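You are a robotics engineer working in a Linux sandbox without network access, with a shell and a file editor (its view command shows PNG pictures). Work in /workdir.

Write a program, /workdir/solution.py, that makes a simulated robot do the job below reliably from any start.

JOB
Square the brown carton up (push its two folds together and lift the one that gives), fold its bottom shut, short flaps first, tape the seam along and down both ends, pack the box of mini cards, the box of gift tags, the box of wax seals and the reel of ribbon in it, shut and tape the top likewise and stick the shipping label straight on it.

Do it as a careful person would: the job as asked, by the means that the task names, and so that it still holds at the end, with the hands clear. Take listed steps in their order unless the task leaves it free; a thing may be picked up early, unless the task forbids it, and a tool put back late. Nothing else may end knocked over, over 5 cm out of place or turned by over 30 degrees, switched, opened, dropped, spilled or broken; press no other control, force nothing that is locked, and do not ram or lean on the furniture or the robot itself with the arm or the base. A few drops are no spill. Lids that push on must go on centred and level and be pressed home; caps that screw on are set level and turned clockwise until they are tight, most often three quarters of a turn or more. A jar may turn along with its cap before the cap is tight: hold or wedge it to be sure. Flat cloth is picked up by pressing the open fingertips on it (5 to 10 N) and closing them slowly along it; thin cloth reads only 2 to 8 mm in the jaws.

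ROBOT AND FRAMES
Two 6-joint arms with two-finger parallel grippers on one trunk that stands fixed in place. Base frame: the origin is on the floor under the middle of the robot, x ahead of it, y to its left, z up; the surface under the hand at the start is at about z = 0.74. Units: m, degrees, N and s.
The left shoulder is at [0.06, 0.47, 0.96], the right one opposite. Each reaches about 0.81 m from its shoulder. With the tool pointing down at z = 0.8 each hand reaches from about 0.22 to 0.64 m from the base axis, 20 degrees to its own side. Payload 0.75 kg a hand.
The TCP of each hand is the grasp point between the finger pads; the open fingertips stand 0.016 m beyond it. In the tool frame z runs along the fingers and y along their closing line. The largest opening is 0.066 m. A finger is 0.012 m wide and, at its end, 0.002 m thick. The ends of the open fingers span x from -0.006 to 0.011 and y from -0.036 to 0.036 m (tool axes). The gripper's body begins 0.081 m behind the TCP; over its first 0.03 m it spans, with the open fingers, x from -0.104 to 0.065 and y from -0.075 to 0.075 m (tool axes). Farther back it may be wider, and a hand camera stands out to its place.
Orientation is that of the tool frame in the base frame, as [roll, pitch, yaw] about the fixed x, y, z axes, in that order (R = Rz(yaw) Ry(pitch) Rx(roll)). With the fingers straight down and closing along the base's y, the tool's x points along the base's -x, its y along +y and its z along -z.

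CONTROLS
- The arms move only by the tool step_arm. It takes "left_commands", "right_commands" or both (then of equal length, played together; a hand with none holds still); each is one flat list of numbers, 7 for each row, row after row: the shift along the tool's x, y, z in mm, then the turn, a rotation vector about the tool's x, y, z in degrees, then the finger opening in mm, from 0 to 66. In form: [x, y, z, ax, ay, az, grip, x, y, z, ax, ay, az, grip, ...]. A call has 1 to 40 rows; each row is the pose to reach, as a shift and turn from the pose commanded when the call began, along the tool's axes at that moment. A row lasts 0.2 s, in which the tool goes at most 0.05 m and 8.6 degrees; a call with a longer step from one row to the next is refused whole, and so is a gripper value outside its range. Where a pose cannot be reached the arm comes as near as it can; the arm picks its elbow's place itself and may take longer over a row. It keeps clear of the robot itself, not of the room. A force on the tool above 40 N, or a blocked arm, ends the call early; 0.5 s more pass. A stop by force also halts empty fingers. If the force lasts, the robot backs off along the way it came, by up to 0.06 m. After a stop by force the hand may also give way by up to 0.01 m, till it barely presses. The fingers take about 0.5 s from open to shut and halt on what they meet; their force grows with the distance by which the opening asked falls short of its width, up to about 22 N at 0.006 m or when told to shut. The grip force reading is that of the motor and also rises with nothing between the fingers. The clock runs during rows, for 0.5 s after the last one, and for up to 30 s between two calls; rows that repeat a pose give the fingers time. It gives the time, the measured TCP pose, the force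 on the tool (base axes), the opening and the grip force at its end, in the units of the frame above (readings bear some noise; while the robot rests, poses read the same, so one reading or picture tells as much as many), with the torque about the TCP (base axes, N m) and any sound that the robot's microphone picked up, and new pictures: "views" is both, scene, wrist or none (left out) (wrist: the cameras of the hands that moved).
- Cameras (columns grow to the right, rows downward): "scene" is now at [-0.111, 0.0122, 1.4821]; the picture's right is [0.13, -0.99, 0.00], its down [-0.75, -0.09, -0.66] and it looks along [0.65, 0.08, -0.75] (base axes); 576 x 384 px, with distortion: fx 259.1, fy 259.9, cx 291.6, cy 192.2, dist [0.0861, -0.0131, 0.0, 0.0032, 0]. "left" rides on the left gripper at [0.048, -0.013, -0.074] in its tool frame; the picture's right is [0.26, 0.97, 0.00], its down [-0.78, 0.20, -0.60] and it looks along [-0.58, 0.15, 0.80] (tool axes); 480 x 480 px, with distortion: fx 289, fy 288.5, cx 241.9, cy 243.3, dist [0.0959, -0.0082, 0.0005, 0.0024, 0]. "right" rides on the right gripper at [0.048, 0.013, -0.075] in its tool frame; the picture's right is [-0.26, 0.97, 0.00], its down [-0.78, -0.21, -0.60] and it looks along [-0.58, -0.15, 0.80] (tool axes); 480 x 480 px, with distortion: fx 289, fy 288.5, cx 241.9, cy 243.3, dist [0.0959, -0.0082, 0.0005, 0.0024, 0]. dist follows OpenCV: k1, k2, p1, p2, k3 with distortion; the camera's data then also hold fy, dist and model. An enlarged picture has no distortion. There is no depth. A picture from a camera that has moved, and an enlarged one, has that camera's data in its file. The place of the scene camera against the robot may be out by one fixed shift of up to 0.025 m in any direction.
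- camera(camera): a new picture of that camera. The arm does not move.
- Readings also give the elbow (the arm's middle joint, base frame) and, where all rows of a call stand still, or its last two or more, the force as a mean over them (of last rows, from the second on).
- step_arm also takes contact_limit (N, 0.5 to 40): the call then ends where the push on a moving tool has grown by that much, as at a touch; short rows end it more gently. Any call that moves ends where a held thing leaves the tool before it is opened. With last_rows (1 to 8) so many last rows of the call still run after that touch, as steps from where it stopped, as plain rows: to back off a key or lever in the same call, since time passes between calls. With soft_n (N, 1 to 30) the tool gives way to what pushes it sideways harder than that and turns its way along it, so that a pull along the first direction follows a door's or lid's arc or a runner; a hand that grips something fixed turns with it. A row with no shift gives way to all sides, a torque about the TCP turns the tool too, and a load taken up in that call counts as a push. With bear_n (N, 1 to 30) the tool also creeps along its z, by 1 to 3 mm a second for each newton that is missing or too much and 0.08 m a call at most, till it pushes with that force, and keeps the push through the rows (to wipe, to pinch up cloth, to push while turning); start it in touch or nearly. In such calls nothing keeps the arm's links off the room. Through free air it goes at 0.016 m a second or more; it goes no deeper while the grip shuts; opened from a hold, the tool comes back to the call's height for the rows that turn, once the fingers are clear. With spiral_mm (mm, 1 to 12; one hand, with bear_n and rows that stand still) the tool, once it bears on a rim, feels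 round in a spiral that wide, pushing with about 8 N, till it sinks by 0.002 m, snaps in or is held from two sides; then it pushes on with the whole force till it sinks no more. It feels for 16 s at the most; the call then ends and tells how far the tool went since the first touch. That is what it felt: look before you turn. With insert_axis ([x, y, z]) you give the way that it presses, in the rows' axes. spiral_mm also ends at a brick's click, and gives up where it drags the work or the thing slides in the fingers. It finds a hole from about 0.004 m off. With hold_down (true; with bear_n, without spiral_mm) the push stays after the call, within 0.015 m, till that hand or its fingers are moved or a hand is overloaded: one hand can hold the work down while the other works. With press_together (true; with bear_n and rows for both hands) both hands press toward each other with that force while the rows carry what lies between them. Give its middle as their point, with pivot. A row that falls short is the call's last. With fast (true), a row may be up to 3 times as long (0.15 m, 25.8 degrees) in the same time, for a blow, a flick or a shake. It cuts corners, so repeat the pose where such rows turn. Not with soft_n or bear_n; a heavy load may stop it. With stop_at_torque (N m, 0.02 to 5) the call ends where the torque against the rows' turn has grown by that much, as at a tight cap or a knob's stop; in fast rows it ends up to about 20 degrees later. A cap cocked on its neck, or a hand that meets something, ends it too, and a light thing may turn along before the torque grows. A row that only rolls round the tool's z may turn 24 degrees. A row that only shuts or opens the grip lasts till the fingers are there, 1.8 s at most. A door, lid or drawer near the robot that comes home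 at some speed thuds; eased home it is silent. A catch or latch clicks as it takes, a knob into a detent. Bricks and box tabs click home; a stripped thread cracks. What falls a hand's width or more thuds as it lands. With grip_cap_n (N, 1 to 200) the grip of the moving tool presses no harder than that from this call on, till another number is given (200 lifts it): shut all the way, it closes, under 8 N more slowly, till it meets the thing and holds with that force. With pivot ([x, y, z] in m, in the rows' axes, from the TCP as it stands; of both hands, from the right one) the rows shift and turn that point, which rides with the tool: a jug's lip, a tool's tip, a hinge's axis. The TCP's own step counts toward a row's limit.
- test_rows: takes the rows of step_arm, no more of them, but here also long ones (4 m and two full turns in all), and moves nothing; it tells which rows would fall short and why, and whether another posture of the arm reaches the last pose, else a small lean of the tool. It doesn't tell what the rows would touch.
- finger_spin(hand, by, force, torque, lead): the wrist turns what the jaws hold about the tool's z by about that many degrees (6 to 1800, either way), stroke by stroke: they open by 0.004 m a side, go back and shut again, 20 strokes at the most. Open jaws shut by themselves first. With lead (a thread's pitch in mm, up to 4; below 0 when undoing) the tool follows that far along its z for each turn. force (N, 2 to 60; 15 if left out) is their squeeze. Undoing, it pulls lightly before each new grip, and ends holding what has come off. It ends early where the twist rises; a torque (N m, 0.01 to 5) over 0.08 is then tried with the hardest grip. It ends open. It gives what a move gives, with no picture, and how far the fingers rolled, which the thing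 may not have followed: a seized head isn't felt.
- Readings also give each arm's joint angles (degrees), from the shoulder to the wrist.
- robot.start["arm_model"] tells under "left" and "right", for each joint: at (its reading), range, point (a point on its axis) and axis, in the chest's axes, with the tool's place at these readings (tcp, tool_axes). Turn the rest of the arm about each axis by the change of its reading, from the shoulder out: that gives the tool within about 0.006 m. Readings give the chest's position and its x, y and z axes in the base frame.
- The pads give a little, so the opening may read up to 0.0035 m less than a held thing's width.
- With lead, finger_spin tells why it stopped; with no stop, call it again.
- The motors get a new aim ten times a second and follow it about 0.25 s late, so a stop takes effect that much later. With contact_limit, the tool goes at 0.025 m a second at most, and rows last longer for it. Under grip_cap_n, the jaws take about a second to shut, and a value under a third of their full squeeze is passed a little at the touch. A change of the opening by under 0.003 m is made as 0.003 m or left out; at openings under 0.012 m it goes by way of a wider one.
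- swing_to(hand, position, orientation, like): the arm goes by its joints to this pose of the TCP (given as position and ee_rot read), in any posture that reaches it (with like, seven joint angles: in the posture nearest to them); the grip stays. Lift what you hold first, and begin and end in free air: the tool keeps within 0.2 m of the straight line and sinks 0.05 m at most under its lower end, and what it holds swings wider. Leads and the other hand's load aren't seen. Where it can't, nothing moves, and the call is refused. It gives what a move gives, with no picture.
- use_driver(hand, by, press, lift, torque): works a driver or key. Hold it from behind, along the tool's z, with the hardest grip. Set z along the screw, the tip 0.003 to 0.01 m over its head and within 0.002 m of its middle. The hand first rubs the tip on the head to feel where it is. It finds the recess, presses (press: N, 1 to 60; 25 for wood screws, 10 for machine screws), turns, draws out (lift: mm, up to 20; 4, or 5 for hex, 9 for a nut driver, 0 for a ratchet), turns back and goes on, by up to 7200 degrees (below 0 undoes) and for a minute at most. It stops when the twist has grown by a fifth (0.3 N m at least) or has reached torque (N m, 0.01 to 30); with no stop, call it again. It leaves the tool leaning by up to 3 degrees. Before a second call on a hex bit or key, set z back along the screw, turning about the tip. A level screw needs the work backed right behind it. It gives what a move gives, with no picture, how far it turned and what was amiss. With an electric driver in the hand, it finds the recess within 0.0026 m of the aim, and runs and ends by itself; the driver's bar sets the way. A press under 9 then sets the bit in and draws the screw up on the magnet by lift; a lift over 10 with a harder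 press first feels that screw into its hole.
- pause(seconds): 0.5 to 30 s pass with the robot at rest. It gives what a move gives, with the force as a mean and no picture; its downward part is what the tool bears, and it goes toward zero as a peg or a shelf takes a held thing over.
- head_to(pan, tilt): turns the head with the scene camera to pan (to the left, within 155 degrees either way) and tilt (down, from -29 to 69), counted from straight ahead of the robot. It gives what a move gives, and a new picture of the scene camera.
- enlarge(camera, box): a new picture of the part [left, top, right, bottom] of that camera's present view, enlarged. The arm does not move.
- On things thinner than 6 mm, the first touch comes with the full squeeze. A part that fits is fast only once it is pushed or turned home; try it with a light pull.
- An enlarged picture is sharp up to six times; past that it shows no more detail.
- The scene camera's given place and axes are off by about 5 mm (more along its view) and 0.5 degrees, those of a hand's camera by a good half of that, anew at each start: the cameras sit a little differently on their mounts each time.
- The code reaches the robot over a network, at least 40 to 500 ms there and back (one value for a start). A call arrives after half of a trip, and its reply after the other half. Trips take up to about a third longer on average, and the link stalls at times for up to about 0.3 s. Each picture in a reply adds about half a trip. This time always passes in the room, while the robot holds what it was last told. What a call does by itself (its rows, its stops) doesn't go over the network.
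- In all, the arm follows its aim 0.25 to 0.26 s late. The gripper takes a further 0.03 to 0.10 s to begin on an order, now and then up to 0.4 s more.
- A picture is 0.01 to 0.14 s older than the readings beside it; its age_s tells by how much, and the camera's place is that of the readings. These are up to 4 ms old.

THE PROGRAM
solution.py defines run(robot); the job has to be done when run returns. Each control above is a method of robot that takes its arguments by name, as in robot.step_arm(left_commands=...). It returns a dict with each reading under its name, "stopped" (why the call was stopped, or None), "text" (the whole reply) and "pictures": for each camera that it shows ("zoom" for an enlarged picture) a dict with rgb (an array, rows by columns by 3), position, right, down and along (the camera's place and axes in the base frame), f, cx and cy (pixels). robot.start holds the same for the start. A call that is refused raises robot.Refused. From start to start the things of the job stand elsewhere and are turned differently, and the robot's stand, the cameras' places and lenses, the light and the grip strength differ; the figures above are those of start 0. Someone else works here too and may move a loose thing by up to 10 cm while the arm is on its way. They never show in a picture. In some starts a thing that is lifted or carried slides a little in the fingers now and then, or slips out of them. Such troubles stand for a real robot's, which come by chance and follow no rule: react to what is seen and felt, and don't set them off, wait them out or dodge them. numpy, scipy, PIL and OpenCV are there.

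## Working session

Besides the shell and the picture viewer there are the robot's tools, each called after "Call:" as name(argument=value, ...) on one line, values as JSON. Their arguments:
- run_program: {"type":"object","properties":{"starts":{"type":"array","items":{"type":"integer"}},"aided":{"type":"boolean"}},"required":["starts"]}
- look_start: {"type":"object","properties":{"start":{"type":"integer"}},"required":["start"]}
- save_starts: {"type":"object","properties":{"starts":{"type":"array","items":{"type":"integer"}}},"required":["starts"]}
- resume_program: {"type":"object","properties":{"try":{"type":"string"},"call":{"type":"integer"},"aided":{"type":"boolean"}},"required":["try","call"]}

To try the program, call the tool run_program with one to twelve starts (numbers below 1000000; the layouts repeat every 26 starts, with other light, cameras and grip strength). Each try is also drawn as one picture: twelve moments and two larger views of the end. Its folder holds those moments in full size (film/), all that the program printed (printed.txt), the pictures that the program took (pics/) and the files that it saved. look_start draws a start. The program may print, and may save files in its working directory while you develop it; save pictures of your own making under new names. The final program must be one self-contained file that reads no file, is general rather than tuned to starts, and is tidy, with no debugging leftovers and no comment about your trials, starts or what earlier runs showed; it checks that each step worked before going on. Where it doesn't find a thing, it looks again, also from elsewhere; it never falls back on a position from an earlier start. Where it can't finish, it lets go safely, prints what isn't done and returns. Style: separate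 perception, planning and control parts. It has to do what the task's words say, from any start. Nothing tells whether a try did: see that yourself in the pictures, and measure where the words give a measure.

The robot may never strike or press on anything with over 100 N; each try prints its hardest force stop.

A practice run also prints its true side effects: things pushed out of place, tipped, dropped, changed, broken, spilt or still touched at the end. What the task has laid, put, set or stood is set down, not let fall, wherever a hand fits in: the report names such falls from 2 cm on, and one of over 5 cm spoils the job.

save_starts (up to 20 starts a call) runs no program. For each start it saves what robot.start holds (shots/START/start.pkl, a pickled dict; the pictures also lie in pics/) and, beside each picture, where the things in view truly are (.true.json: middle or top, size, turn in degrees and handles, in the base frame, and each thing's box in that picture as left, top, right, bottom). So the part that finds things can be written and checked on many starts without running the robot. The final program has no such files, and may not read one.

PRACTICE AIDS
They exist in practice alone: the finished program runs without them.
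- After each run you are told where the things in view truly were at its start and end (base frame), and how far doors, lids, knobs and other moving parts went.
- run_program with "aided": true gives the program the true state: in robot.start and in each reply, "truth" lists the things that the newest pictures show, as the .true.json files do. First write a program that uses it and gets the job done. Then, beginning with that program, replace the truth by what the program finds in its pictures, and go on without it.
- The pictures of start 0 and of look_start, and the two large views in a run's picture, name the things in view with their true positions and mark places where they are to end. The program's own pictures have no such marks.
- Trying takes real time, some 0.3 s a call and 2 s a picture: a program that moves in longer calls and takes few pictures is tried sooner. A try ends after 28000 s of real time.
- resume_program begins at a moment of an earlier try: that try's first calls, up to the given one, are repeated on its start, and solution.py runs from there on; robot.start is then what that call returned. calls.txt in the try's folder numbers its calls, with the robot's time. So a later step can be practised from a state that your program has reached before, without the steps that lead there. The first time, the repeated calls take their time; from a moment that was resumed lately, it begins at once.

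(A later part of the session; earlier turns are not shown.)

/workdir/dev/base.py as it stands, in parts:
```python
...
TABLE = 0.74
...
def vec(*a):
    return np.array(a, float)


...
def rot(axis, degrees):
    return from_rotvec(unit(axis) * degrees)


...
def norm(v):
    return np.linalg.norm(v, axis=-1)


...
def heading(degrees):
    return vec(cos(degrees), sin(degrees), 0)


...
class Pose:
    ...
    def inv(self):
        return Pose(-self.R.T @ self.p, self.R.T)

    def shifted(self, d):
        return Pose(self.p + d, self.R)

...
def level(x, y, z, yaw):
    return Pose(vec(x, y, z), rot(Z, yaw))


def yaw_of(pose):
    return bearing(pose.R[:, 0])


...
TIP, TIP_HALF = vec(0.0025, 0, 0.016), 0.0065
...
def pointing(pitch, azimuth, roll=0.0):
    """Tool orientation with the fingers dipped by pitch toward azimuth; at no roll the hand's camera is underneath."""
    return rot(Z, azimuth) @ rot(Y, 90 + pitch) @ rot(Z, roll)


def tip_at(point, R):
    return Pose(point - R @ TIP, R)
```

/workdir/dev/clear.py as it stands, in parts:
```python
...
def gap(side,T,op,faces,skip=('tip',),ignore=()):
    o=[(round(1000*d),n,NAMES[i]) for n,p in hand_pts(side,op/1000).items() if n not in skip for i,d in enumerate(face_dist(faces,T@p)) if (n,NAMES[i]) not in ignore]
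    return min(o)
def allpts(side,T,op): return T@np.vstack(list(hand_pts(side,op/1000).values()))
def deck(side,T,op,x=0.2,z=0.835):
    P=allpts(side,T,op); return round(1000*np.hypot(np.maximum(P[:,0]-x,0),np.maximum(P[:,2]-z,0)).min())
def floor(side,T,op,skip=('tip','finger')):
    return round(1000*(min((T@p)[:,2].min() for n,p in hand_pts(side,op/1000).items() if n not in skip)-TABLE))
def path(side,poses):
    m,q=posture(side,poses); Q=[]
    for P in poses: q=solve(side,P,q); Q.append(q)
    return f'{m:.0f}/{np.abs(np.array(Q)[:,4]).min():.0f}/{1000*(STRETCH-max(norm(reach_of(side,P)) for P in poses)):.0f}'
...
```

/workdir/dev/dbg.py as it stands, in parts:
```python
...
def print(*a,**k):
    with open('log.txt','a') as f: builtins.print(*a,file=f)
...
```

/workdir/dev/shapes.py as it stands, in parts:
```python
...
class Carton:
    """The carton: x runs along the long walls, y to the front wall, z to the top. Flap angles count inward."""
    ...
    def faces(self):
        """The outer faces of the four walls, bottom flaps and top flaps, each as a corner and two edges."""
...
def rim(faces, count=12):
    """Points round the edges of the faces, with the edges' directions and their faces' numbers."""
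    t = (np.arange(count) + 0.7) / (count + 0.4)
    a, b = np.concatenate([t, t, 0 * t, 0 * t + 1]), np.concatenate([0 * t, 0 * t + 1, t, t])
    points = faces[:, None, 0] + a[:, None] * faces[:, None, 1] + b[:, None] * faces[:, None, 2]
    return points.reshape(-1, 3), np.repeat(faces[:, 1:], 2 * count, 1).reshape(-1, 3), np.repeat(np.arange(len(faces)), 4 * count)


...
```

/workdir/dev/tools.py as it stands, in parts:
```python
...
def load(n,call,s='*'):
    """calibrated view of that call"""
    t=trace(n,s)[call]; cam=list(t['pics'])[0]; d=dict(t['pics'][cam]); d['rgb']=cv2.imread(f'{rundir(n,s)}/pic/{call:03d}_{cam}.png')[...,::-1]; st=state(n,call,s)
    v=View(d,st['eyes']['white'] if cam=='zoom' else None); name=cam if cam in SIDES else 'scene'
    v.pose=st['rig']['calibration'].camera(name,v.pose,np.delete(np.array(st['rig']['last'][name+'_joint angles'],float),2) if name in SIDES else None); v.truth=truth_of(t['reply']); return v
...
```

```bash
cd /workdir; cat > /tmp/f.py <<'EOF'
exec(open('/workdir/dev/clear.py').read())
L=pickle.load(open('/workdir/dev/layouts.pkl','rb'))
def feeder(side,T,op,s):
    x,y,yaw=L[s]['L']; F=level(x,y,0,yaw+90); P=F.inv()@allpts(side,T,op)
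    return round(1000*norm(np.maximum(np.abs(P-vec(0.02,0,0.7775))-vec(0.07,0.06,0.0375),0)).min())
def resting(x,y,yaw,roll):
    """roll 0 = upright"""
    R=rot(Z,yaw)@rot(X,roll); low=min((R@vec(0,a*0.073,b))[2] for a in (1,-1) for b in (-0.053,0.1205))
    return Pose(vec(x,y,TABLE-low),R)
def roll(a,b,r0,r1):
    return [resting(*(np.array(a)+t*(np.array(b)-a)),r0+t*(r1-r0)).shifted(0.015*min(1,4*t,4*(1-t))*Z) for t in np.linspace(0,1,9)]
S=np.array([0.355,-0.04,-50])
for d,off in ((-1,0.05),(1,-0.02)):
  M=S+np.array([*(off*heading(40)[:2]),0])
  for cone,t0 in ((35,45),(45,45),(45,35),(45,55),(52,45)):
   for rp,ra in ((50,-25),):
    o=[]
    for a,b,r0 in ((S,M,180),(M,S,180+90*d)):
        C=roll(a,b,r0,r0+90*d); ax=vec(0,0,0.012)
        R0=rot(Z,a[2])@rot(X,-d*t0)@pointing(cone,0)
        hl=C[0].inv()@tip_at(C[0]@(ax-0.103*X)+TIP_HALF*R0[:,0],R0)
        TL=[c@hl for c in C]; TR=[]
        for c in C:
            R=pointing(rp,yaw_of(c)+180+ra); TR.append(tip_at(c@(ax+0.103*X)+TIP_HALF*R[:,0],R))
        F=[Carton(c,90,[90]*4,[0]*4).faces() for c in C]
        o.append(f"L {path('left',TL)} deck {min(deck('left',T,0.066) for T in TL)} floor {min(floor('left',T,0.066) for T in TL)} gap {min(gap('left',T,66,f)[0] for T,f in zip(TL,F))} R {path('right',TR)} gap {min(gap('right',T,0,f)[0] for T,f in zip(TR,F))} feeder {[min(feeder('right',T,0,s) for T in TR) for s in (6,22,23)]} xmin {min(rim(f)[0][:,0].min() for f in F):.3f}")
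    print(d,cone,t0,' | '.join(o))
EOF
python3 /tmp/f.py
```

```text
-1 35 45 L 38/20/245 deck 0 floor 40 gap 20 R 29/56/109 gap 8 feeder [28, 53, 51] xmin 0.208 | L 36/25/259 deck 0 floor 32 gap 20 R 29/52/109 gap 8 feeder [17, 53, 51] xmin 0.208
-1 45 45 L 40/3/215 deck 0 floor 51 gap 16 R 29/56/109 gap 8 feeder [28, 53, 51] xmin 0.208 | L 37/8/232 deck 0 floor 43 gap 16 R 29/52/109 gap 8 feeder [17, 53, 51] xmin 0.208
-1 45 35 L 37/1/225 deck 7 floor 37 gap 16 R 29/56/109 gap 8 feeder [28, 53, 51] xmin 0.208 | L 35/7/242 deck 0 floor 29 gap 16 R 29/52/109 gap 8 feeder [17, 53, 51] xmin 0.208
-1 45 55 L 36/6/205 deck 0 floor 66 gap 16 R 29/56/109 gap 8 feeder [28, 53, 51] xmin 0.208 | L 33/9/221 deck 0 floor 37 gap 16 R 29/52/109 gap 8 feeder [17, 53, 51] xmin 0.208
-1 52 45 L 40/10/192 deck 0 floor 59 gap 13 R 29/56/109 gap 8 feeder [28, 53, 51] xmin 0.208 | L 37/5/210 deck 0 floor 51 gap 13 R 29/52/109 gap 8 feeder [17, 53, 51] xmin 0.208
1 35 45 L 34/18/236 deck 0 floor 40 gap 20 R 36/52/138 gap 8 feeder [25, 73, 63] xmin 0.218 | L 33/25/239 deck 0 floor 32 gap 20 R 34/52/144 gap 8 feeder [17, 62, 53] xmin 0.218
1 45 45 L 35/1/208 deck 0 floor 51 gap 16 R 36/52/138 gap 8 feeder [25, 73, 63] xmin 0.218 | L 34/7/212 deck 0 floor 43 gap 16 R 34/52/144 gap 8 feeder [17, 62, 53] xmin 0.218
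1 45 35 L 30/2/196 deck 0 floor 37 gap 16 R 36/52/138 gap 8 feeder [25, 73, 63] xmin 0.218 | L 30/8/199 deck 0 floor 29 gap 16 R 34/52/144 gap 8 feeder [17, 62, 53] xmin 0.218
1 45 55 L 38/3/220 deck 0 floor 66 gap 16 R 36/52/138 gap 8 feeder [25, 73, 63] xmin 0.218 | L 37/7/224 deck 0 floor 37 gap 16 R 34/52/144 gap 8 feeder [17, 62, 53] xmin 0.218
1 52 45 L 34/11/186 deck 0 floor 59 gap 13 R 36/52/138 gap 8 feeder [25, 73, 63] xmin 0.218 | L 33/5/190 deck 0 floor 51 gap 13 R 34/52/144 gap 8 feeder [17, 62, 53] xmin 0.218
```

```bash
cd /workdir && wc -l dev/*.py && ls exp | tail -20
```

```text
  192 dev/base.py
   75 dev/camera.py
   48 dev/clear.py
   10 dev/crop.py
  122 dev/dbg.py
   54 dev/dry.py
   26 dev/eyes.py
    8 dev/far.py
  208 dev/find.py
   72 dev/geo.py
  274 dev/job.py
   24 dev/mm.py
   15 dev/montage.py
  134 dev/motion.py
  111 dev/plan.py
  109 dev/shapes.py
   12 dev/tips.py
   45 dev/tools.py
   10 dev/walls.py
 1549 total
e19.py
e2.py
e20.py
e21.py
e22.py
e23.py
e24.py
e25.py
e26.py
e27.py
e28.py
e29.py
e3.py
e30.py
e4.py
e5.py
e6.py
e7.py
e8.py
e9.py
```

```bash
cd /workdir && cat dev/base.py dev/shapes.py
```

```text
import contextlib
import itertools

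import numpy as np
import cv2
from scipy.ndimage import map_coordinates
from scipy.optimize import least_squares, minimize
from scipy.spatial.transform import Rotation

X, Y, Z = np.eye(3)
TABLE = 0.74


class Trouble(Exception):
    """A step has not worked."""


class Stopped(Trouble):
    """An arm has not got to the end of its move."""


class Slipped(Stopped):
    """What a hand held has left it."""


def vec(*a):
    return np.array(a, float)


def unit(v):
    v = np.asarray(v, float)
    return v / np.linalg.norm(v)


def rot(axis, degrees):
    return from_rotvec(unit(axis) * degrees)


def rotvec(R):
    return np.degrees(Rotation.from_matrix(R).as_rotvec())


def from_rotvec(v):
    return cv2.Rodrigues(np.radians(np.asarray(v, float)))[0]


def cos(degrees):
    return np.cos(np.radians(degrees))


def sin(degrees):
    return np.sin(np.radians(degrees))


def norm(v):
    return np.linalg.norm(v, axis=-1)


def ramp(x, low, high):
    return np.clip((x - low) / (high - low), 0, 1)


def wrap(a, period=360.0):
    return (a + period / 2) % period - period / 2


def heading(degrees):
    return vec(cos(degrees), sin(degrees), 0)


def bearing(v):
    return np.degrees(np.arctan2(v[1], v[0]))


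def tool_axes(z, x=None, y=None):
    """Tool orientation with the fingers along z and x (or y) as near as can be to the given way."""
    z = unit(z)
    if x is not None:
        y = unit(np.cross(z, x))
    else:
        y = unit(y - z * (np.asarray(y) @ z))
    return np.column_stack([np.cross(y, z), y, z])


class Pose:
    def __init__(self, p, R=None):
        self.p = np.array(p, float)
        self.R = np.eye(3) if R is None else np.array(R, float)

    def __matmul__(self, other):
        if isinstance(other, Pose):
            return Pose(self.p + self.R @ other.p, self.R @ other.R)
        return self.p + np.asarray(other, float) @ self.R.T

    def inv(self):
        return Pose(-self.R.T @ self.p, self.R.T)

    def shifted(self, d):
        return Pose(self.p + d, self.R)

    def turned(self, axis, degrees, about=None):
        R = rot(axis, degrees)
        about = self.p if about is None else about
        return Pose(about + R @ (self.p - about), R @ self.R)

    def toward(self, other, s):
        return Pose(self.p + s * (other.p - self.p), self.R @ from_rotvec(s * rotvec(self.R.T @ other.R)))

    def __repr__(self):
        return 'P(%s z%s x%s)' % (np.round(self.p, 4), np.round(self.R[:, 2], 3), np.round(self.R[:, 0], 3))


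def nudge(x):
    """The pose of a small shift (m) and turn (degrees), given as six numbers."""
    return Pose(x[:3], from_rotvec(x[3:]))


def level(x, y, z, yaw):
    return Pose(vec(x, y, z), rot(Z, yaw))


def yaw_of(pose):
    return bearing(pose.R[:, 0])


SIDES = ('left', 'right')
SHOULDER = {'left': vec(0.06, 0.47, 0.9601), 'right': vec(0.06, -0.47, 0.9601)}
SIGN = {'left': -1.0, 'right': 1.0}
UPPER, UPPER_BEND, FORE, HAND, STRETCH = 0.3059, 11.3, 0.30, 0.1997, 0.598
LIMITS = np.array([[-175, 175], [-104, 70], [2, 178], [-175, 175], [-105, 126], [-175, 175]], float)
TIP, TIP_HALF = vec(0.0025, 0, 0.016), 0.0065


def chain(side, q):
    """The elbow, the wrist and the tool's pose for joint angles q (the six that move)."""
    s = SIGN[side]
    R1 = rot(Z, s * q[0])
    elbow = SHOULDER[side] + R1 @ rot(Y, q[1] + UPPER_BEND) @ (UPPER * Z)
    R3 = R1 @ rot(Y, q[1] + q[2])
    wrist = elbow + R3 @ (FORE * Z)
    R6 = R3 @ rot(Z, s * q[3]) @ rot(Y, q[4]) @ rot(Z, s * q[5])
    return elbow, wrist, Pose(wrist + HAND * R6[:, 2], R6)


def reach_of(side, pose):
    """From the shoulder to the wrist."""
    return pose.p - HAND * pose.R[:, 2] - SHOULDER[side]


def solve(side, pose, like=None):
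    """Joint angles for a tool pose, with the wrist bent the way that is nearest to like."""
    s, w = SIGN[side], reach_of(side, pose)
    d = np.clip(norm(w), 0.05, STRETCH)
    lean = np.degrees(np.arctan2(np.hypot(w[0], w[1]), w[2]) - np.arccos((UPPER ** 2 + d * d - FORE ** 2) / (2 * UPPER * d)))
    bend = 180 - np.degrees(np.arccos((UPPER ** 2 + FORE ** 2 - d * d) / (2 * UPPER * FORE)))
    q0, q1, q2 = s * bearing(w), lean - UPPER_BEND, bend + UPPER_BEND
    M = (rot(Z, s * q0) @ rot(Y, q1 + q2)).T @ pose.R
    q3, q5 = s * bearing(M[:2, 2]), s * bearing(vec(-M[2, 0], M[2, 1]))
    q4 = np.degrees(np.arccos(np.clip(M[2, 2], -1, 1)))
    if like is not None and abs(wrap(q3 - like[3])) > 90:
        q3, q4, q5 = wrap(q3 + 180), -q4, wrap(q5 + 180)
    return vec(q0, q1, q2, q3, q4, q5)


def posture(side, poses):
    """The better of the wrist's two ways through these poses: its slack and the first joint angles.

    Slack is degrees to the nearest joint limit, or as many half millimetres to full stretch."""
    ways = []
    for q in (np.zeros(6), vec(0, 0, 0, 180, 0, 0)):
        path = []
        for pose in poses:
            q = solve(side, pose, q)
            path.append(path[-1] + wrap(q - path[-1]) if path else q)
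        ways.append((np.minimum(path - LIMITS[:, 0], LIMITS[:, 1] - path).min(0), path[0]))
    margins, q = max(ways, key=lambda way: min(way[0][3:].min(), 40) - 0.01 * abs(way[1][3]))
    return min(margins.min(), min(2000 * (STRETCH - norm(reach_of(side, pose))) for pose in poses)), q


def slack(side, *poses):
    return posture(side, poses)[0]


def pointing(pitch, azimuth, roll=0.0):
    """Tool orientation with the fingers dipped by pitch toward azimuth; at no roll the hand's camera is underneath."""
    return rot(Z, azimuth) @ rot(Y, 90 + pitch) @ rot(Z, roll)


def tip_at(point, R):
    return Pose(point - R @ TIP, R)


LONG, SHORT, DEEP, FLAP, CARD = 0.2, 0.14, 0.1, 0.07, 0.003
WIDEST = 135.0
SHORT_FLAP, LONG_FLAP = {'left': 3, 'right': 1}, {'left': 0, 'right': 2}


class Carton:
    """The carton: x runs along the long walls, y to the front wall, z to the top. Flap angles count inward."""

    def __init__(self, pose, corner=90.0, bottom=(0, 0, 0, 0), top=(0, 0, 0, 0)):
        self.pose, self.corner, self.bottom, self.top = pose, corner, np.array(bottom, float), np.array(top, float)

    def faces(self):
        """The outer faces of the four walls, bottom flaps and top flaps, each as a corner and two edges."""
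        across = heading(-self.corner)
        faces = np.zeros((3, 4, 3, 3))
        walls = ((X, -SHORT / 2 * across, LONG), (across, LONG / 2 * X, SHORT),
                 (-X, SHORT / 2 * across, LONG), (-across, -LONG / 2 * X, SHORT))
        for i, (along, middle, length) in enumerate(walls):
            out = np.cross(Z, along)
            hinge, width, flap = (DEEP / 2, 0.198, 0.0705) if length == LONG else (DEEP / 2 - CARD, 0.134, 0.072)
            faces[0, i] = middle + CARD * out - (length / 2 + 0.002) * along - hinge * Z, (length + 0.004) * along, 2 * hinge * Z
            for k, (end, fold) in enumerate(((-Z, self.bottom[i]), (Z, self.top[i]))):
                c, s = np.cos(np.radians(fold)), np.sin(np.radians(fold))
                root = middle + CARD * (c * out + max(s, 0) * end) + hinge * end
                faces[k + 1, i] = root - width / 2 * along, width * along, flap * (c * end - s * out)
        faces = faces.reshape(12, 3, 3) @ self.pose.R.T
        faces[:, 0] += self.pose.p
        return faces


def cast(faces, origin, rays):
    """For each ray the nearest face that it meets (-1 for none) and its distance."""
    corner, u, v = faces.transpose(1, 0, 2)
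    normal = np.cross(u, v)
    duals = np.linalg.inv(np.stack([u, v, normal], -1))
    far = ((corner - origin) * normal).sum(1) / (rays @ normal.T + 1e-15)
    a, b = (((origin - corner) * d).sum(1) + far * (rays @ d.T) for d in (duals[:, 0], duals[:, 1]))
    far = np.where((far > 0) & (a >= 0) & (a <= 1) & (b >= 0) & (b <= 1), far, 9.0)
    nearest = far.min(1)
    return np.where(nearest < 9, far.argmin(1), -1), nearest


def rim(faces, count=12):
    """Points round the edges of the faces, with the edges' directions and their faces' numbers."""
    t = (np.arange(count) + 0.7) / (count + 0.4)
    a, b = np.concatenate([t, t, 0 * t, 0 * t + 1]), np.concatenate([0 * t, 0 * t + 1, t, t])
    points = faces[:, None, 0] + a[:, None] * faces[:, None, 1] + b[:, None] * faces[:, None, 2]
    return points.reshape(-1, 3), np.repeat(faces[:, 1:], 2 * count, 1).reshape(-1, 3), np.repeat(np.arange(len(faces)), 4 * count)


def match_edges(view, faces, reach):
    """Looks across each visible edge of the card for the edge in the picture, up to reach (m) away."""
    points, ways, owner = rim(faces)
    px, scale = view.project(points), view.scale(points)
    tangent = view.project(points + 0.01 * ways) - px
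    tangent /= np.linalg.norm(tangent, axis=1, keepdims=True) + 1e-9
    normal = tangent[:, ::-1] * [1, -1]
    distance = np.linalg.norm(points - view.pose.p, axis=1)
    sides = [cast(faces, view.pose.p, view.rays(px + s * 0.003 * scale[:, None] * normal)) for s in (-1, 1)]
    (face_a, _), (face_b, _) = sides
    open_view = cast(faces, view.pose.p, (points - view.pose.p) / distance[:, None])[1] > distance - 0.004
    planes = np.cross(faces[:, 1], faces[:, 2])
    planes /= np.linalg.norm(planes, axis=1, keepdims=True)
    outline = (face_a < 0) != (face_b < 0)
    bend = (face_a >= 0) & (face_b >= 0) & ((np.abs((planes[face_a] * planes[face_b]).sum(1)) < 0.85)
                                            | (np.abs(sides[0][1] - sides[1][1]) > 0.03) & (face_a != face_b))
    inside = (px > 3).all(1) & (px < np.array(view.light.shape[::-1]) - 4).all(1)
    use = np.flatnonzero(open_view & inside & (outline | bend) & ((face_a == owner) | (face_b == owner)))
    normal = np.where((face_a < 0)[:, None], -normal, normal)[use]
    step = np.maximum(0.5, reach * scale[use] / 14)
    offsets = np.arange(-17, 18) * step[:, None]
    grid = px[use, None, None] + offsets[..., None, None] * normal[:, None, None] \
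        + np.arange(-2, 3)[:, None] * (0.0012 * scale[use, None] * tangent[use])[:, None, None]
    strip = view.sample(view.colours, grid).mean(2)
    card, light = card_like(strip), np.nan_to_num(strip[..., 0], nan=-3)
    before, after = (lambda a: (a[:, :-6] + a[:, 1:-5] + a[:, 2:-4]) / 3), (lambda a: (a[:, 4:-2] + a[:, 5:-1] + a[:, 6:]) / 3)
    outer = (before(card) - after(card)) * ramp(light[:, 6:], -1.1, -0.8)
    inner = np.tanh(np.abs(before(light) - after(light)) / 0.25) * np.minimum(before(card), after(card))
    score = np.where(outline[use, None], outer, inner) * (1 - 0.3 * np.linspace(-1, 1, 29) ** 2)
    near = np.abs(np.arange(29) - score.argmax(1)[:, None]) <= 3
    peak = near * np.maximum(score - 0.6 * score.max(1, keepdims=True), 0) + 1e-9 * near
    found = (peak * offsets[:, 3:-3]).sum(1) / peak.sum(1)
    weight = ramp(score.max(1), 0.12, 0.5) * np.where(outline[use], 1.0, 0.6)
    return use, normal, px[use] + found[:, None] * normal, weight, scale[use]


def fit_faces(views, build, start, spread, reaches=(0.02, 0.012, 0.007, 0.004)):
    """Varies the numbers of build until its faces lie on the card's edges. Returns them and the share of edge that fits."""
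    start, spread = np.array(start, float), np.array(spread, float)
    x = start.copy()
    for reach in reaches:
        matches = [match_edges(view, build(x), reach) for view in views]

        def misses(x):
            points = rim(build(x))[0]
            return np.concatenate([((view.project(points[use]) - px) * normal).sum(1) / scale
                                   for view, (use, normal, px, _, scale) in zip(views, matches)])

        weight = np.concatenate([m[3] for m in matches])
        slopes = np.column_stack([(misses(x + 0.01 * s) - misses(x - 0.01 * s)) / 0.02 for s in np.diag(spread)])
        miss, move = misses(x), np.zeros(len(x))
        for width in np.geomspace(reach, reach / 5, 6):
            w = weight / (1 + ((miss + slopes @ move) / width) ** 2) ** 2 / 0.004 ** 2
            move = np.linalg.solve(slopes.T @ (w[:, None] * slopes) + np.eye(len(x)), (start - x) / spread - slopes.T @ (w * miss))
        x = x + move * spread
    fits = (weight > 0.2) & (np.abs(misses(x)) < 0.0025)
    return x, fits.sum() / max(len(fits), 1)
```

```bash
cd /workdir && cat dev/plan.py dev/motion.py dev/eyes.py
```

```text
HAND_CAMERA = {s: Pose(vec(0.048, 0.013 * SIGN[s], -0.074), tool_axes(vec(-0.58, -0.15 * SIGN[s], 0.8), x=vec(-0.26 * SIGN[s], 0.97, 0)))
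               for s in SIDES}


def parked(side):
    return Pose(vec(0.25, -0.42 * SIGN[side], 1.1), pointing(90, 15 * SIGN[side]))


def toward(side, point):
    """The azimuth from an arm's shoulder to a point."""
    return bearing(point - SHOULDER[side])


def camera_on(side, point, R, distance):
    """The hand's pose, turned as R, from which its camera looks at a point."""
    return Pose(point - R @ (HAND_CAMERA[side] @ (distance * Z)), R)


def calibration_poses(side, middle, count=8):
    """Poses that look at the flat carton with the wrist's joints as different as can be."""
    options = []
    distance = np.clip(norm(middle - SHOULDER[side]) - 0.38, 0.33, 0.44)
    for pitch, turn, roll in itertools.product((30, 50, 70, 90, 108), range(-60, 61, 20), range(-150, 151, 30)):
        pose = camera_on(side, middle, pointing(pitch, toward(side, middle) + turn, roll), distance)
        q = solve(side, pose)
        if (pose.R @ HAND_CAMERA[side].R)[2, 2] < -0.64 and pose.p[2] > 0.92 and pose.p[0] > 0.25 and abs(q[3]) < 100 \
                and q[4] > 15 and slack(side, pose) > 20:
            options.append((q[3:] * (1, 2, 0.6), pose))
    chosen = options[:1]
    while len(chosen) < min(count, len(options)):
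        chosen.append(max(options, key=lambda o: min(norm(o[0] - c[0]) for c in chosen)))
    return [pose for _, pose in sorted(chosen, key=lambda c: c[0][2])]


SITE = vec(0.355, -0.04, -50.0)


def stop_pose(front, back, lift, pitch):
    """The left fingertips, by their lower edge, at the near fold of the lying carton; front is the frame of its front wall."""
    R = pointing(pitch, yaw_of(front))
    return tip_at(front @ vec(-LONG / 2 - 0.012 - back, 0, lift) - TIP_HALF * R[:, 0], R)


def lift_pose(front, angle, radius, lift=0.0):
    """The right fingertips on the wall that rises."""
    point = vec(LONG / 2 + radius * cos(angle) + 0.006, 0, radius * sin(angle) + 0.003 + lift)
    return tip_at(front @ point, pointing(66, yaw_of(front) + 180))


def flap_pinch(carton, back, bend):
    """The left hand on the back bottom flap, which it bends outward."""
    hinge = carton @ Pose(vec(-0.015, -SHORT / 2 - CARD / 2, -DEEP / 2), rot(X, -bend))
    R = tool_axes(vec(sin(32), 0, cos(32)), x=Z)
    return hinge @ Pose(-0.057 * Z - back * R[:, 2], R)


def standing_up(start, site):
    """The carton's poses from lying to hanging upside down a little above the site."""
    end = Pose(vec(*site[:2], TABLE + DEEP / 2 + FLAP), rot(Z, site[2]) @ rot(X, 180))
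    poses = []
    for t in np.linspace(0, 1, 11):
        pose = Pose(start.p + t * (end.p - start.p), rot(Z, t * wrap(site[2] - yaw_of(start))) @ start.R @ rot(X, -90 * t))
        pose.p[2] = TABLE + 0.073 * cos(90 * t) + 0.1205 * sin(90 * t) + 0.04 * min(1, 4 * t)
        poses.append(pose)
    return poses


def short_flap_pose(rim, side, angle, radius=0.052, gap=0.004):
    """A fingertip on the outside of a short flap; rim is the frame of the carton's upper rim, with x along the seam."""
    inward = -SIGN[side] * X
    point = -inward * LONG / 2 + (radius * cos(angle) + gap * sin(angle) - 0.009) * Z + (radius * sin(angle) - gap * cos(angle)) * inward
    return rim @ tip_at(point, pointing(32, 90 + 90 * SIGN[side]))


def pliers_pose(rim, side, up):
    """The open jaws over a short wall and its flap."""
    options = [rim @ tip_at(vec(SIGN[side] * (LONG / 2 - 0.008), -0.012 * way, up - CARD), tool_axes(vec(0, -way * sin(3), -cos(3)), x=way * Y))
               for way in (1, -1)]
    return min(options, key=lambda pose: abs(solve(side, pose)[5]))


def long_flap_pose(rim, side, inward, up, along=0.0):
    """A fingertip on the outside of a long flap, so far inward of and above its hinge."""
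    pitch, turn = (35, 25) if side == 'left' else (35, 0)
    return rim @ tip_at(vec(along, -SIGN[side] * (SHORT / 2 - inward), up), pointing(pitch, SIGN[side] * 90 + turn))


def gun_pose(rim, along, up, lean=3.0, across=0.0, turn=0.0, cant=0.0):
    """The tape gun with its roller's axle at this place over the seam, and its handle leaning ahead."""
    x = -(cos(lean) * Z + sin(lean) * X)
    R = rot(Z, turn) @ rot(X, cant) @ np.column_stack([x, np.cross(Y, x), Y])
    return rim @ Pose(vec(along, across, up + CARD) - R @ ROLLER, R)


def hold_pose(rim, along, across, up, turn=-62):
    """The left fingertips on the shut long flaps."""
    return rim @ tip_at(vec(along, across, up + CARD + 0.005), pointing(33, turn))


PINCH = 0.01 * Z


def gun_lifted(gun, rise, pitch, held=vec(-0.068, HANDLE[1], -0.011)):
    """The hand on a point of the lying gun's handle, when that is raised about the gun's nose by so many degrees."""
    raised = Pose(np.zeros(3)).turned(Y, rise, vec(ROLLER[0], HANDLE[1], -0.025))
    return gun @ Pose(raised @ held, pointing(pitch, 0)) @ Pose(-PINCH)


def gun_shown(pitch):
    """The hand that shows the hanging gun to the scene camera."""
    return Pose(vec(0.42, -0.32, 1.14), pointing(pitch, 55))
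class Arm:
    """Turns the pose that is wanted of one arm into the pose to command, allowing for its sag and friction."""

    def __init__(self, side, pose, sent, joints):
        self.side, self.goal, self.sent, self.joints = side, pose, sent, joints
        self.trim, self.drag = Pose(np.zeros(3)), np.zeros(2)

    def aim(self, goal, zero):
        q = solve(self.side, Pose(goal.p + self.trim.p, self.trim.R @ goal.R), self.joints)
        self.drag = np.clip(self.drag + (q - self.joints)[1:3] / 0.2, -1, 1)
        self.joints = q
        elbow, wrist, tool = chain(self.side, q)
        moment = 8.1 * elbow + 11.9 * wrist + 0.81 * tool.R[:, 2] - 20 * SHOULDER[self.side]
        load = moment @ heading(SIGN[self.side] * q[0])
        lead = vec(0.55 + 0.07 * abs(load), 0.45) * self.drag - vec(0.085 * load, 0.05)
        return chain(self.side, q - zero + vec(0, *lead, 0, 0, 0))[2]


class Rig:
    """The robot, commanded and read in true poses of the base frame."""

    def __init__(self, robot):
        self.robot, self.last, self.calibration = robot, robot.start, Calibration()
        self.arm, self.heard = {}, ''
        self.grip = {s: 1000 * self.width(s) for s in SIDES}
        for s in SIDES:
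            self.restart(s)

    def restart(self, side):
        self.arm[side] = Arm(side, self.pose(side), self.reading(side), self.joints(side) + self.calibration.zero[side])

    def reading(self, side):
        return Pose(self.last[side + '_position'], Rotation.from_euler('xyz', self.last[side + '_ee_rot'], degrees=True).as_matrix())

    def pose(self, side):
        return self.calibration.correction(side, self.joints(side)) @ self.reading(side)

    def tip(self, side):
        return self.pose(side) @ TIP

    def goal(self, side):
        return self.arm[side].goal

    def joints(self, side):
        return np.delete(np.array(self.last[side + '_joint angles'], float), 2)

    def force(self, side):
        return np.array(self.last[side + '_force'], float)

    def width(self, side):
        return self.last[side + '_grip_width']

    def call(self, name, **args):
        try:
            reply = getattr(self.robot, name)(**args)
        except self.robot.Refused as refusal:
            raise Trouble('the robot refused a move (%s)' % refusal)
        if 'left_position' in reply:
            self.last = reply
        self.heard += ' '.join(line for line in reply['text'].split('\n') if 'heard' in line)
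        return reply

    def swing(self, side, pose, *then):
        """A move by the joints, through free air, into a posture that also suits the poses to follow."""
        arm = Arm(side, pose, None, posture(side, (pose,) + then)[1])
        arm.drag = np.sign(arm.joints - self.arm[side].joints)[1:3]
        arm.sent = arm.aim(pose, self.calibration.zero[side])
        reply = self.call('swing_to', hand=side, position=arm.sent.p.tolist(), like=np.insert(arm.joints, 2, 0.0).tolist(),
                          orientation=Rotation.from_matrix(arm.sent.R).as_euler('xyz', degrees=True).tolist())
        self.arm[side] = arm
        self.check(reply, [side])

    def check(self, reply, sides):
        if reply['stopped'] or 'out of reach' in reply['text']:
            for s in sides:
                trim = self.arm[s].trim
                self.restart(s)
                self.arm[s].trim = trim
            why = reply['stopped'] or 'out of reach'
            raise (Slipped if 'left the tool' in why else Stopped)('an arm was stopped: ' + why.split(';')[0])

    def play(self, tracks, **options):
        """Sends rows: tracks maps a side to a list of (pose, opening), one for each row."""
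        rows, sent = [], {s: self.arm[s].sent for s in tracks}
        for s in tracks:
            self.arm[s].joints[3] = self.joints(s)[3]
        for step in zip(*tracks.values()):
            aims = {s: self.arm[s].aim(pose, self.calibration.zero[s]) for s, (pose, _) in zip(tracks, step)}
            parts = 1 + int(max(max(norm(aims[s].p - sent[s].p) / 0.047, norm(rotvec(aims[s].R @ sent[s].R.T)) / 8.2) for s in aims))
            rows += [{s: (sent[s].toward(aims[s], k / parts), *row) for s, row in zip(tracks, step)} for k in range(1, parts + 1)]
            sent = aims
        for i in range(0, len(rows), 40):
            args = {}
            for s in tracks:
                back, numbers = self.arm[s].sent.inv(), []
                for pose, _, grip in (row[s] for row in rows[i:i + 40]):
                    numbers += [*(1000 * (back @ pose).p), *rotvec((back @ pose).R), np.clip(grip, 0, 66)]
                args[s + '_commands'] = [round(float(v), 3) for v in numbers]
            reply = self.call('step_arm', **args, **options)
            for s, row in rows[i:i + 40][-1].items():
                self.arm[s].sent, self.arm[s].goal, self.grip[s] = row
            self.check(reply, tracks)

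    def go(self, ways, speed=0.18, spin=38.0, grip=None, rest=0, **options):
        """Moves hands through way points, which are reached together: ways maps a side to a pose or a list of poses."""
        ways = {s: w if isinstance(w, list) else [w] for s, w in ways.items()}
        legs = max(len(w) for w in ways.values())
        ways = {s: [self.goal(s)] + w + [w[-1]] * (legs - len(w)) for s, w in ways.items()}
        stops = []
        for i in range(legs):
            rows = np.ceil(max(max(norm(w[i + 1].p - w[i].p) / speed, norm(rotvec(w[i].R.T @ w[i + 1].R)) / spin, 1e-3) / 0.2
                               for w in ways.values()))
            stops += [(i, k / rows) for k in np.arange(1, rows + 1)]
        stops += stops[-1:] * rest
        self.play({s: [(w[i].toward(w[i + 1], t), self.grip[s] if grip is None else grip) for i, t in stops]
                   for s, w in ways.items()}, **options)

    def settle(self, *sides):
        """In free air: takes what the hands still lack of their goals into the trim, and makes it up."""
        for _ in range(3):
            off = [s for s in sides if norm(self.tip(s) - self.goal(s) @ TIP) > 0.002]
            for s in off:
                arm, now = self.arm[s], self.pose(s)
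                arm.trim = Pose(arm.trim.p + 0.85 * (arm.goal.p - now.p), arm.goal.R @ now.R.T @ arm.trim.R)
            if off:
                self.go({s: self.goal(s) for s in off})

    def jaws(self, side, opening, **options):
        goal = self.goal(side)
        for _ in range(3):
            with contextlib.suppress(Slipped):
                return self.go({side: goal}, grip=opening, rest=1, **options)


class Eyes:
    """Takes pictures and puts the calibration on them."""

    def __init__(self, rig):
        self.rig, self.white, self.frame = rig, None, None

    def placed(self, name, view):
        view.pose = self.rig.calibration.camera(name, view.pose, self.rig.joints(name) if name in SIDES else None)
        return view

    def scene(self):
        view = View(self.rig.call('head_to', pan=0, tilt=48)['pictures']['scene'])
        self.white, self.frame = view.white, view
        return self.placed('scene', view)

    def close_up(self, point, radius):
        """An enlarged view from the scene camera of what lies within radius of a point."""
        (u, v), half = self.frame.project(point), max(radius * self.frame.scale(point), 32)
        height, width = self.frame.light.shape
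        box = [int(max(u - 1.5 * half, 0)), int(max(v - half, 0)), int(min(u + 1.5 * half, width)), int(min(v + half, height))]
        return self.placed('scene', View(self.rig.call('enlarge', camera='scene', box=box)['pictures']['zoom'], self.white))

    def hand(self, side):
        return self.placed(side, View(self.rig.call('camera', camera=side)['pictures'][side]))
```

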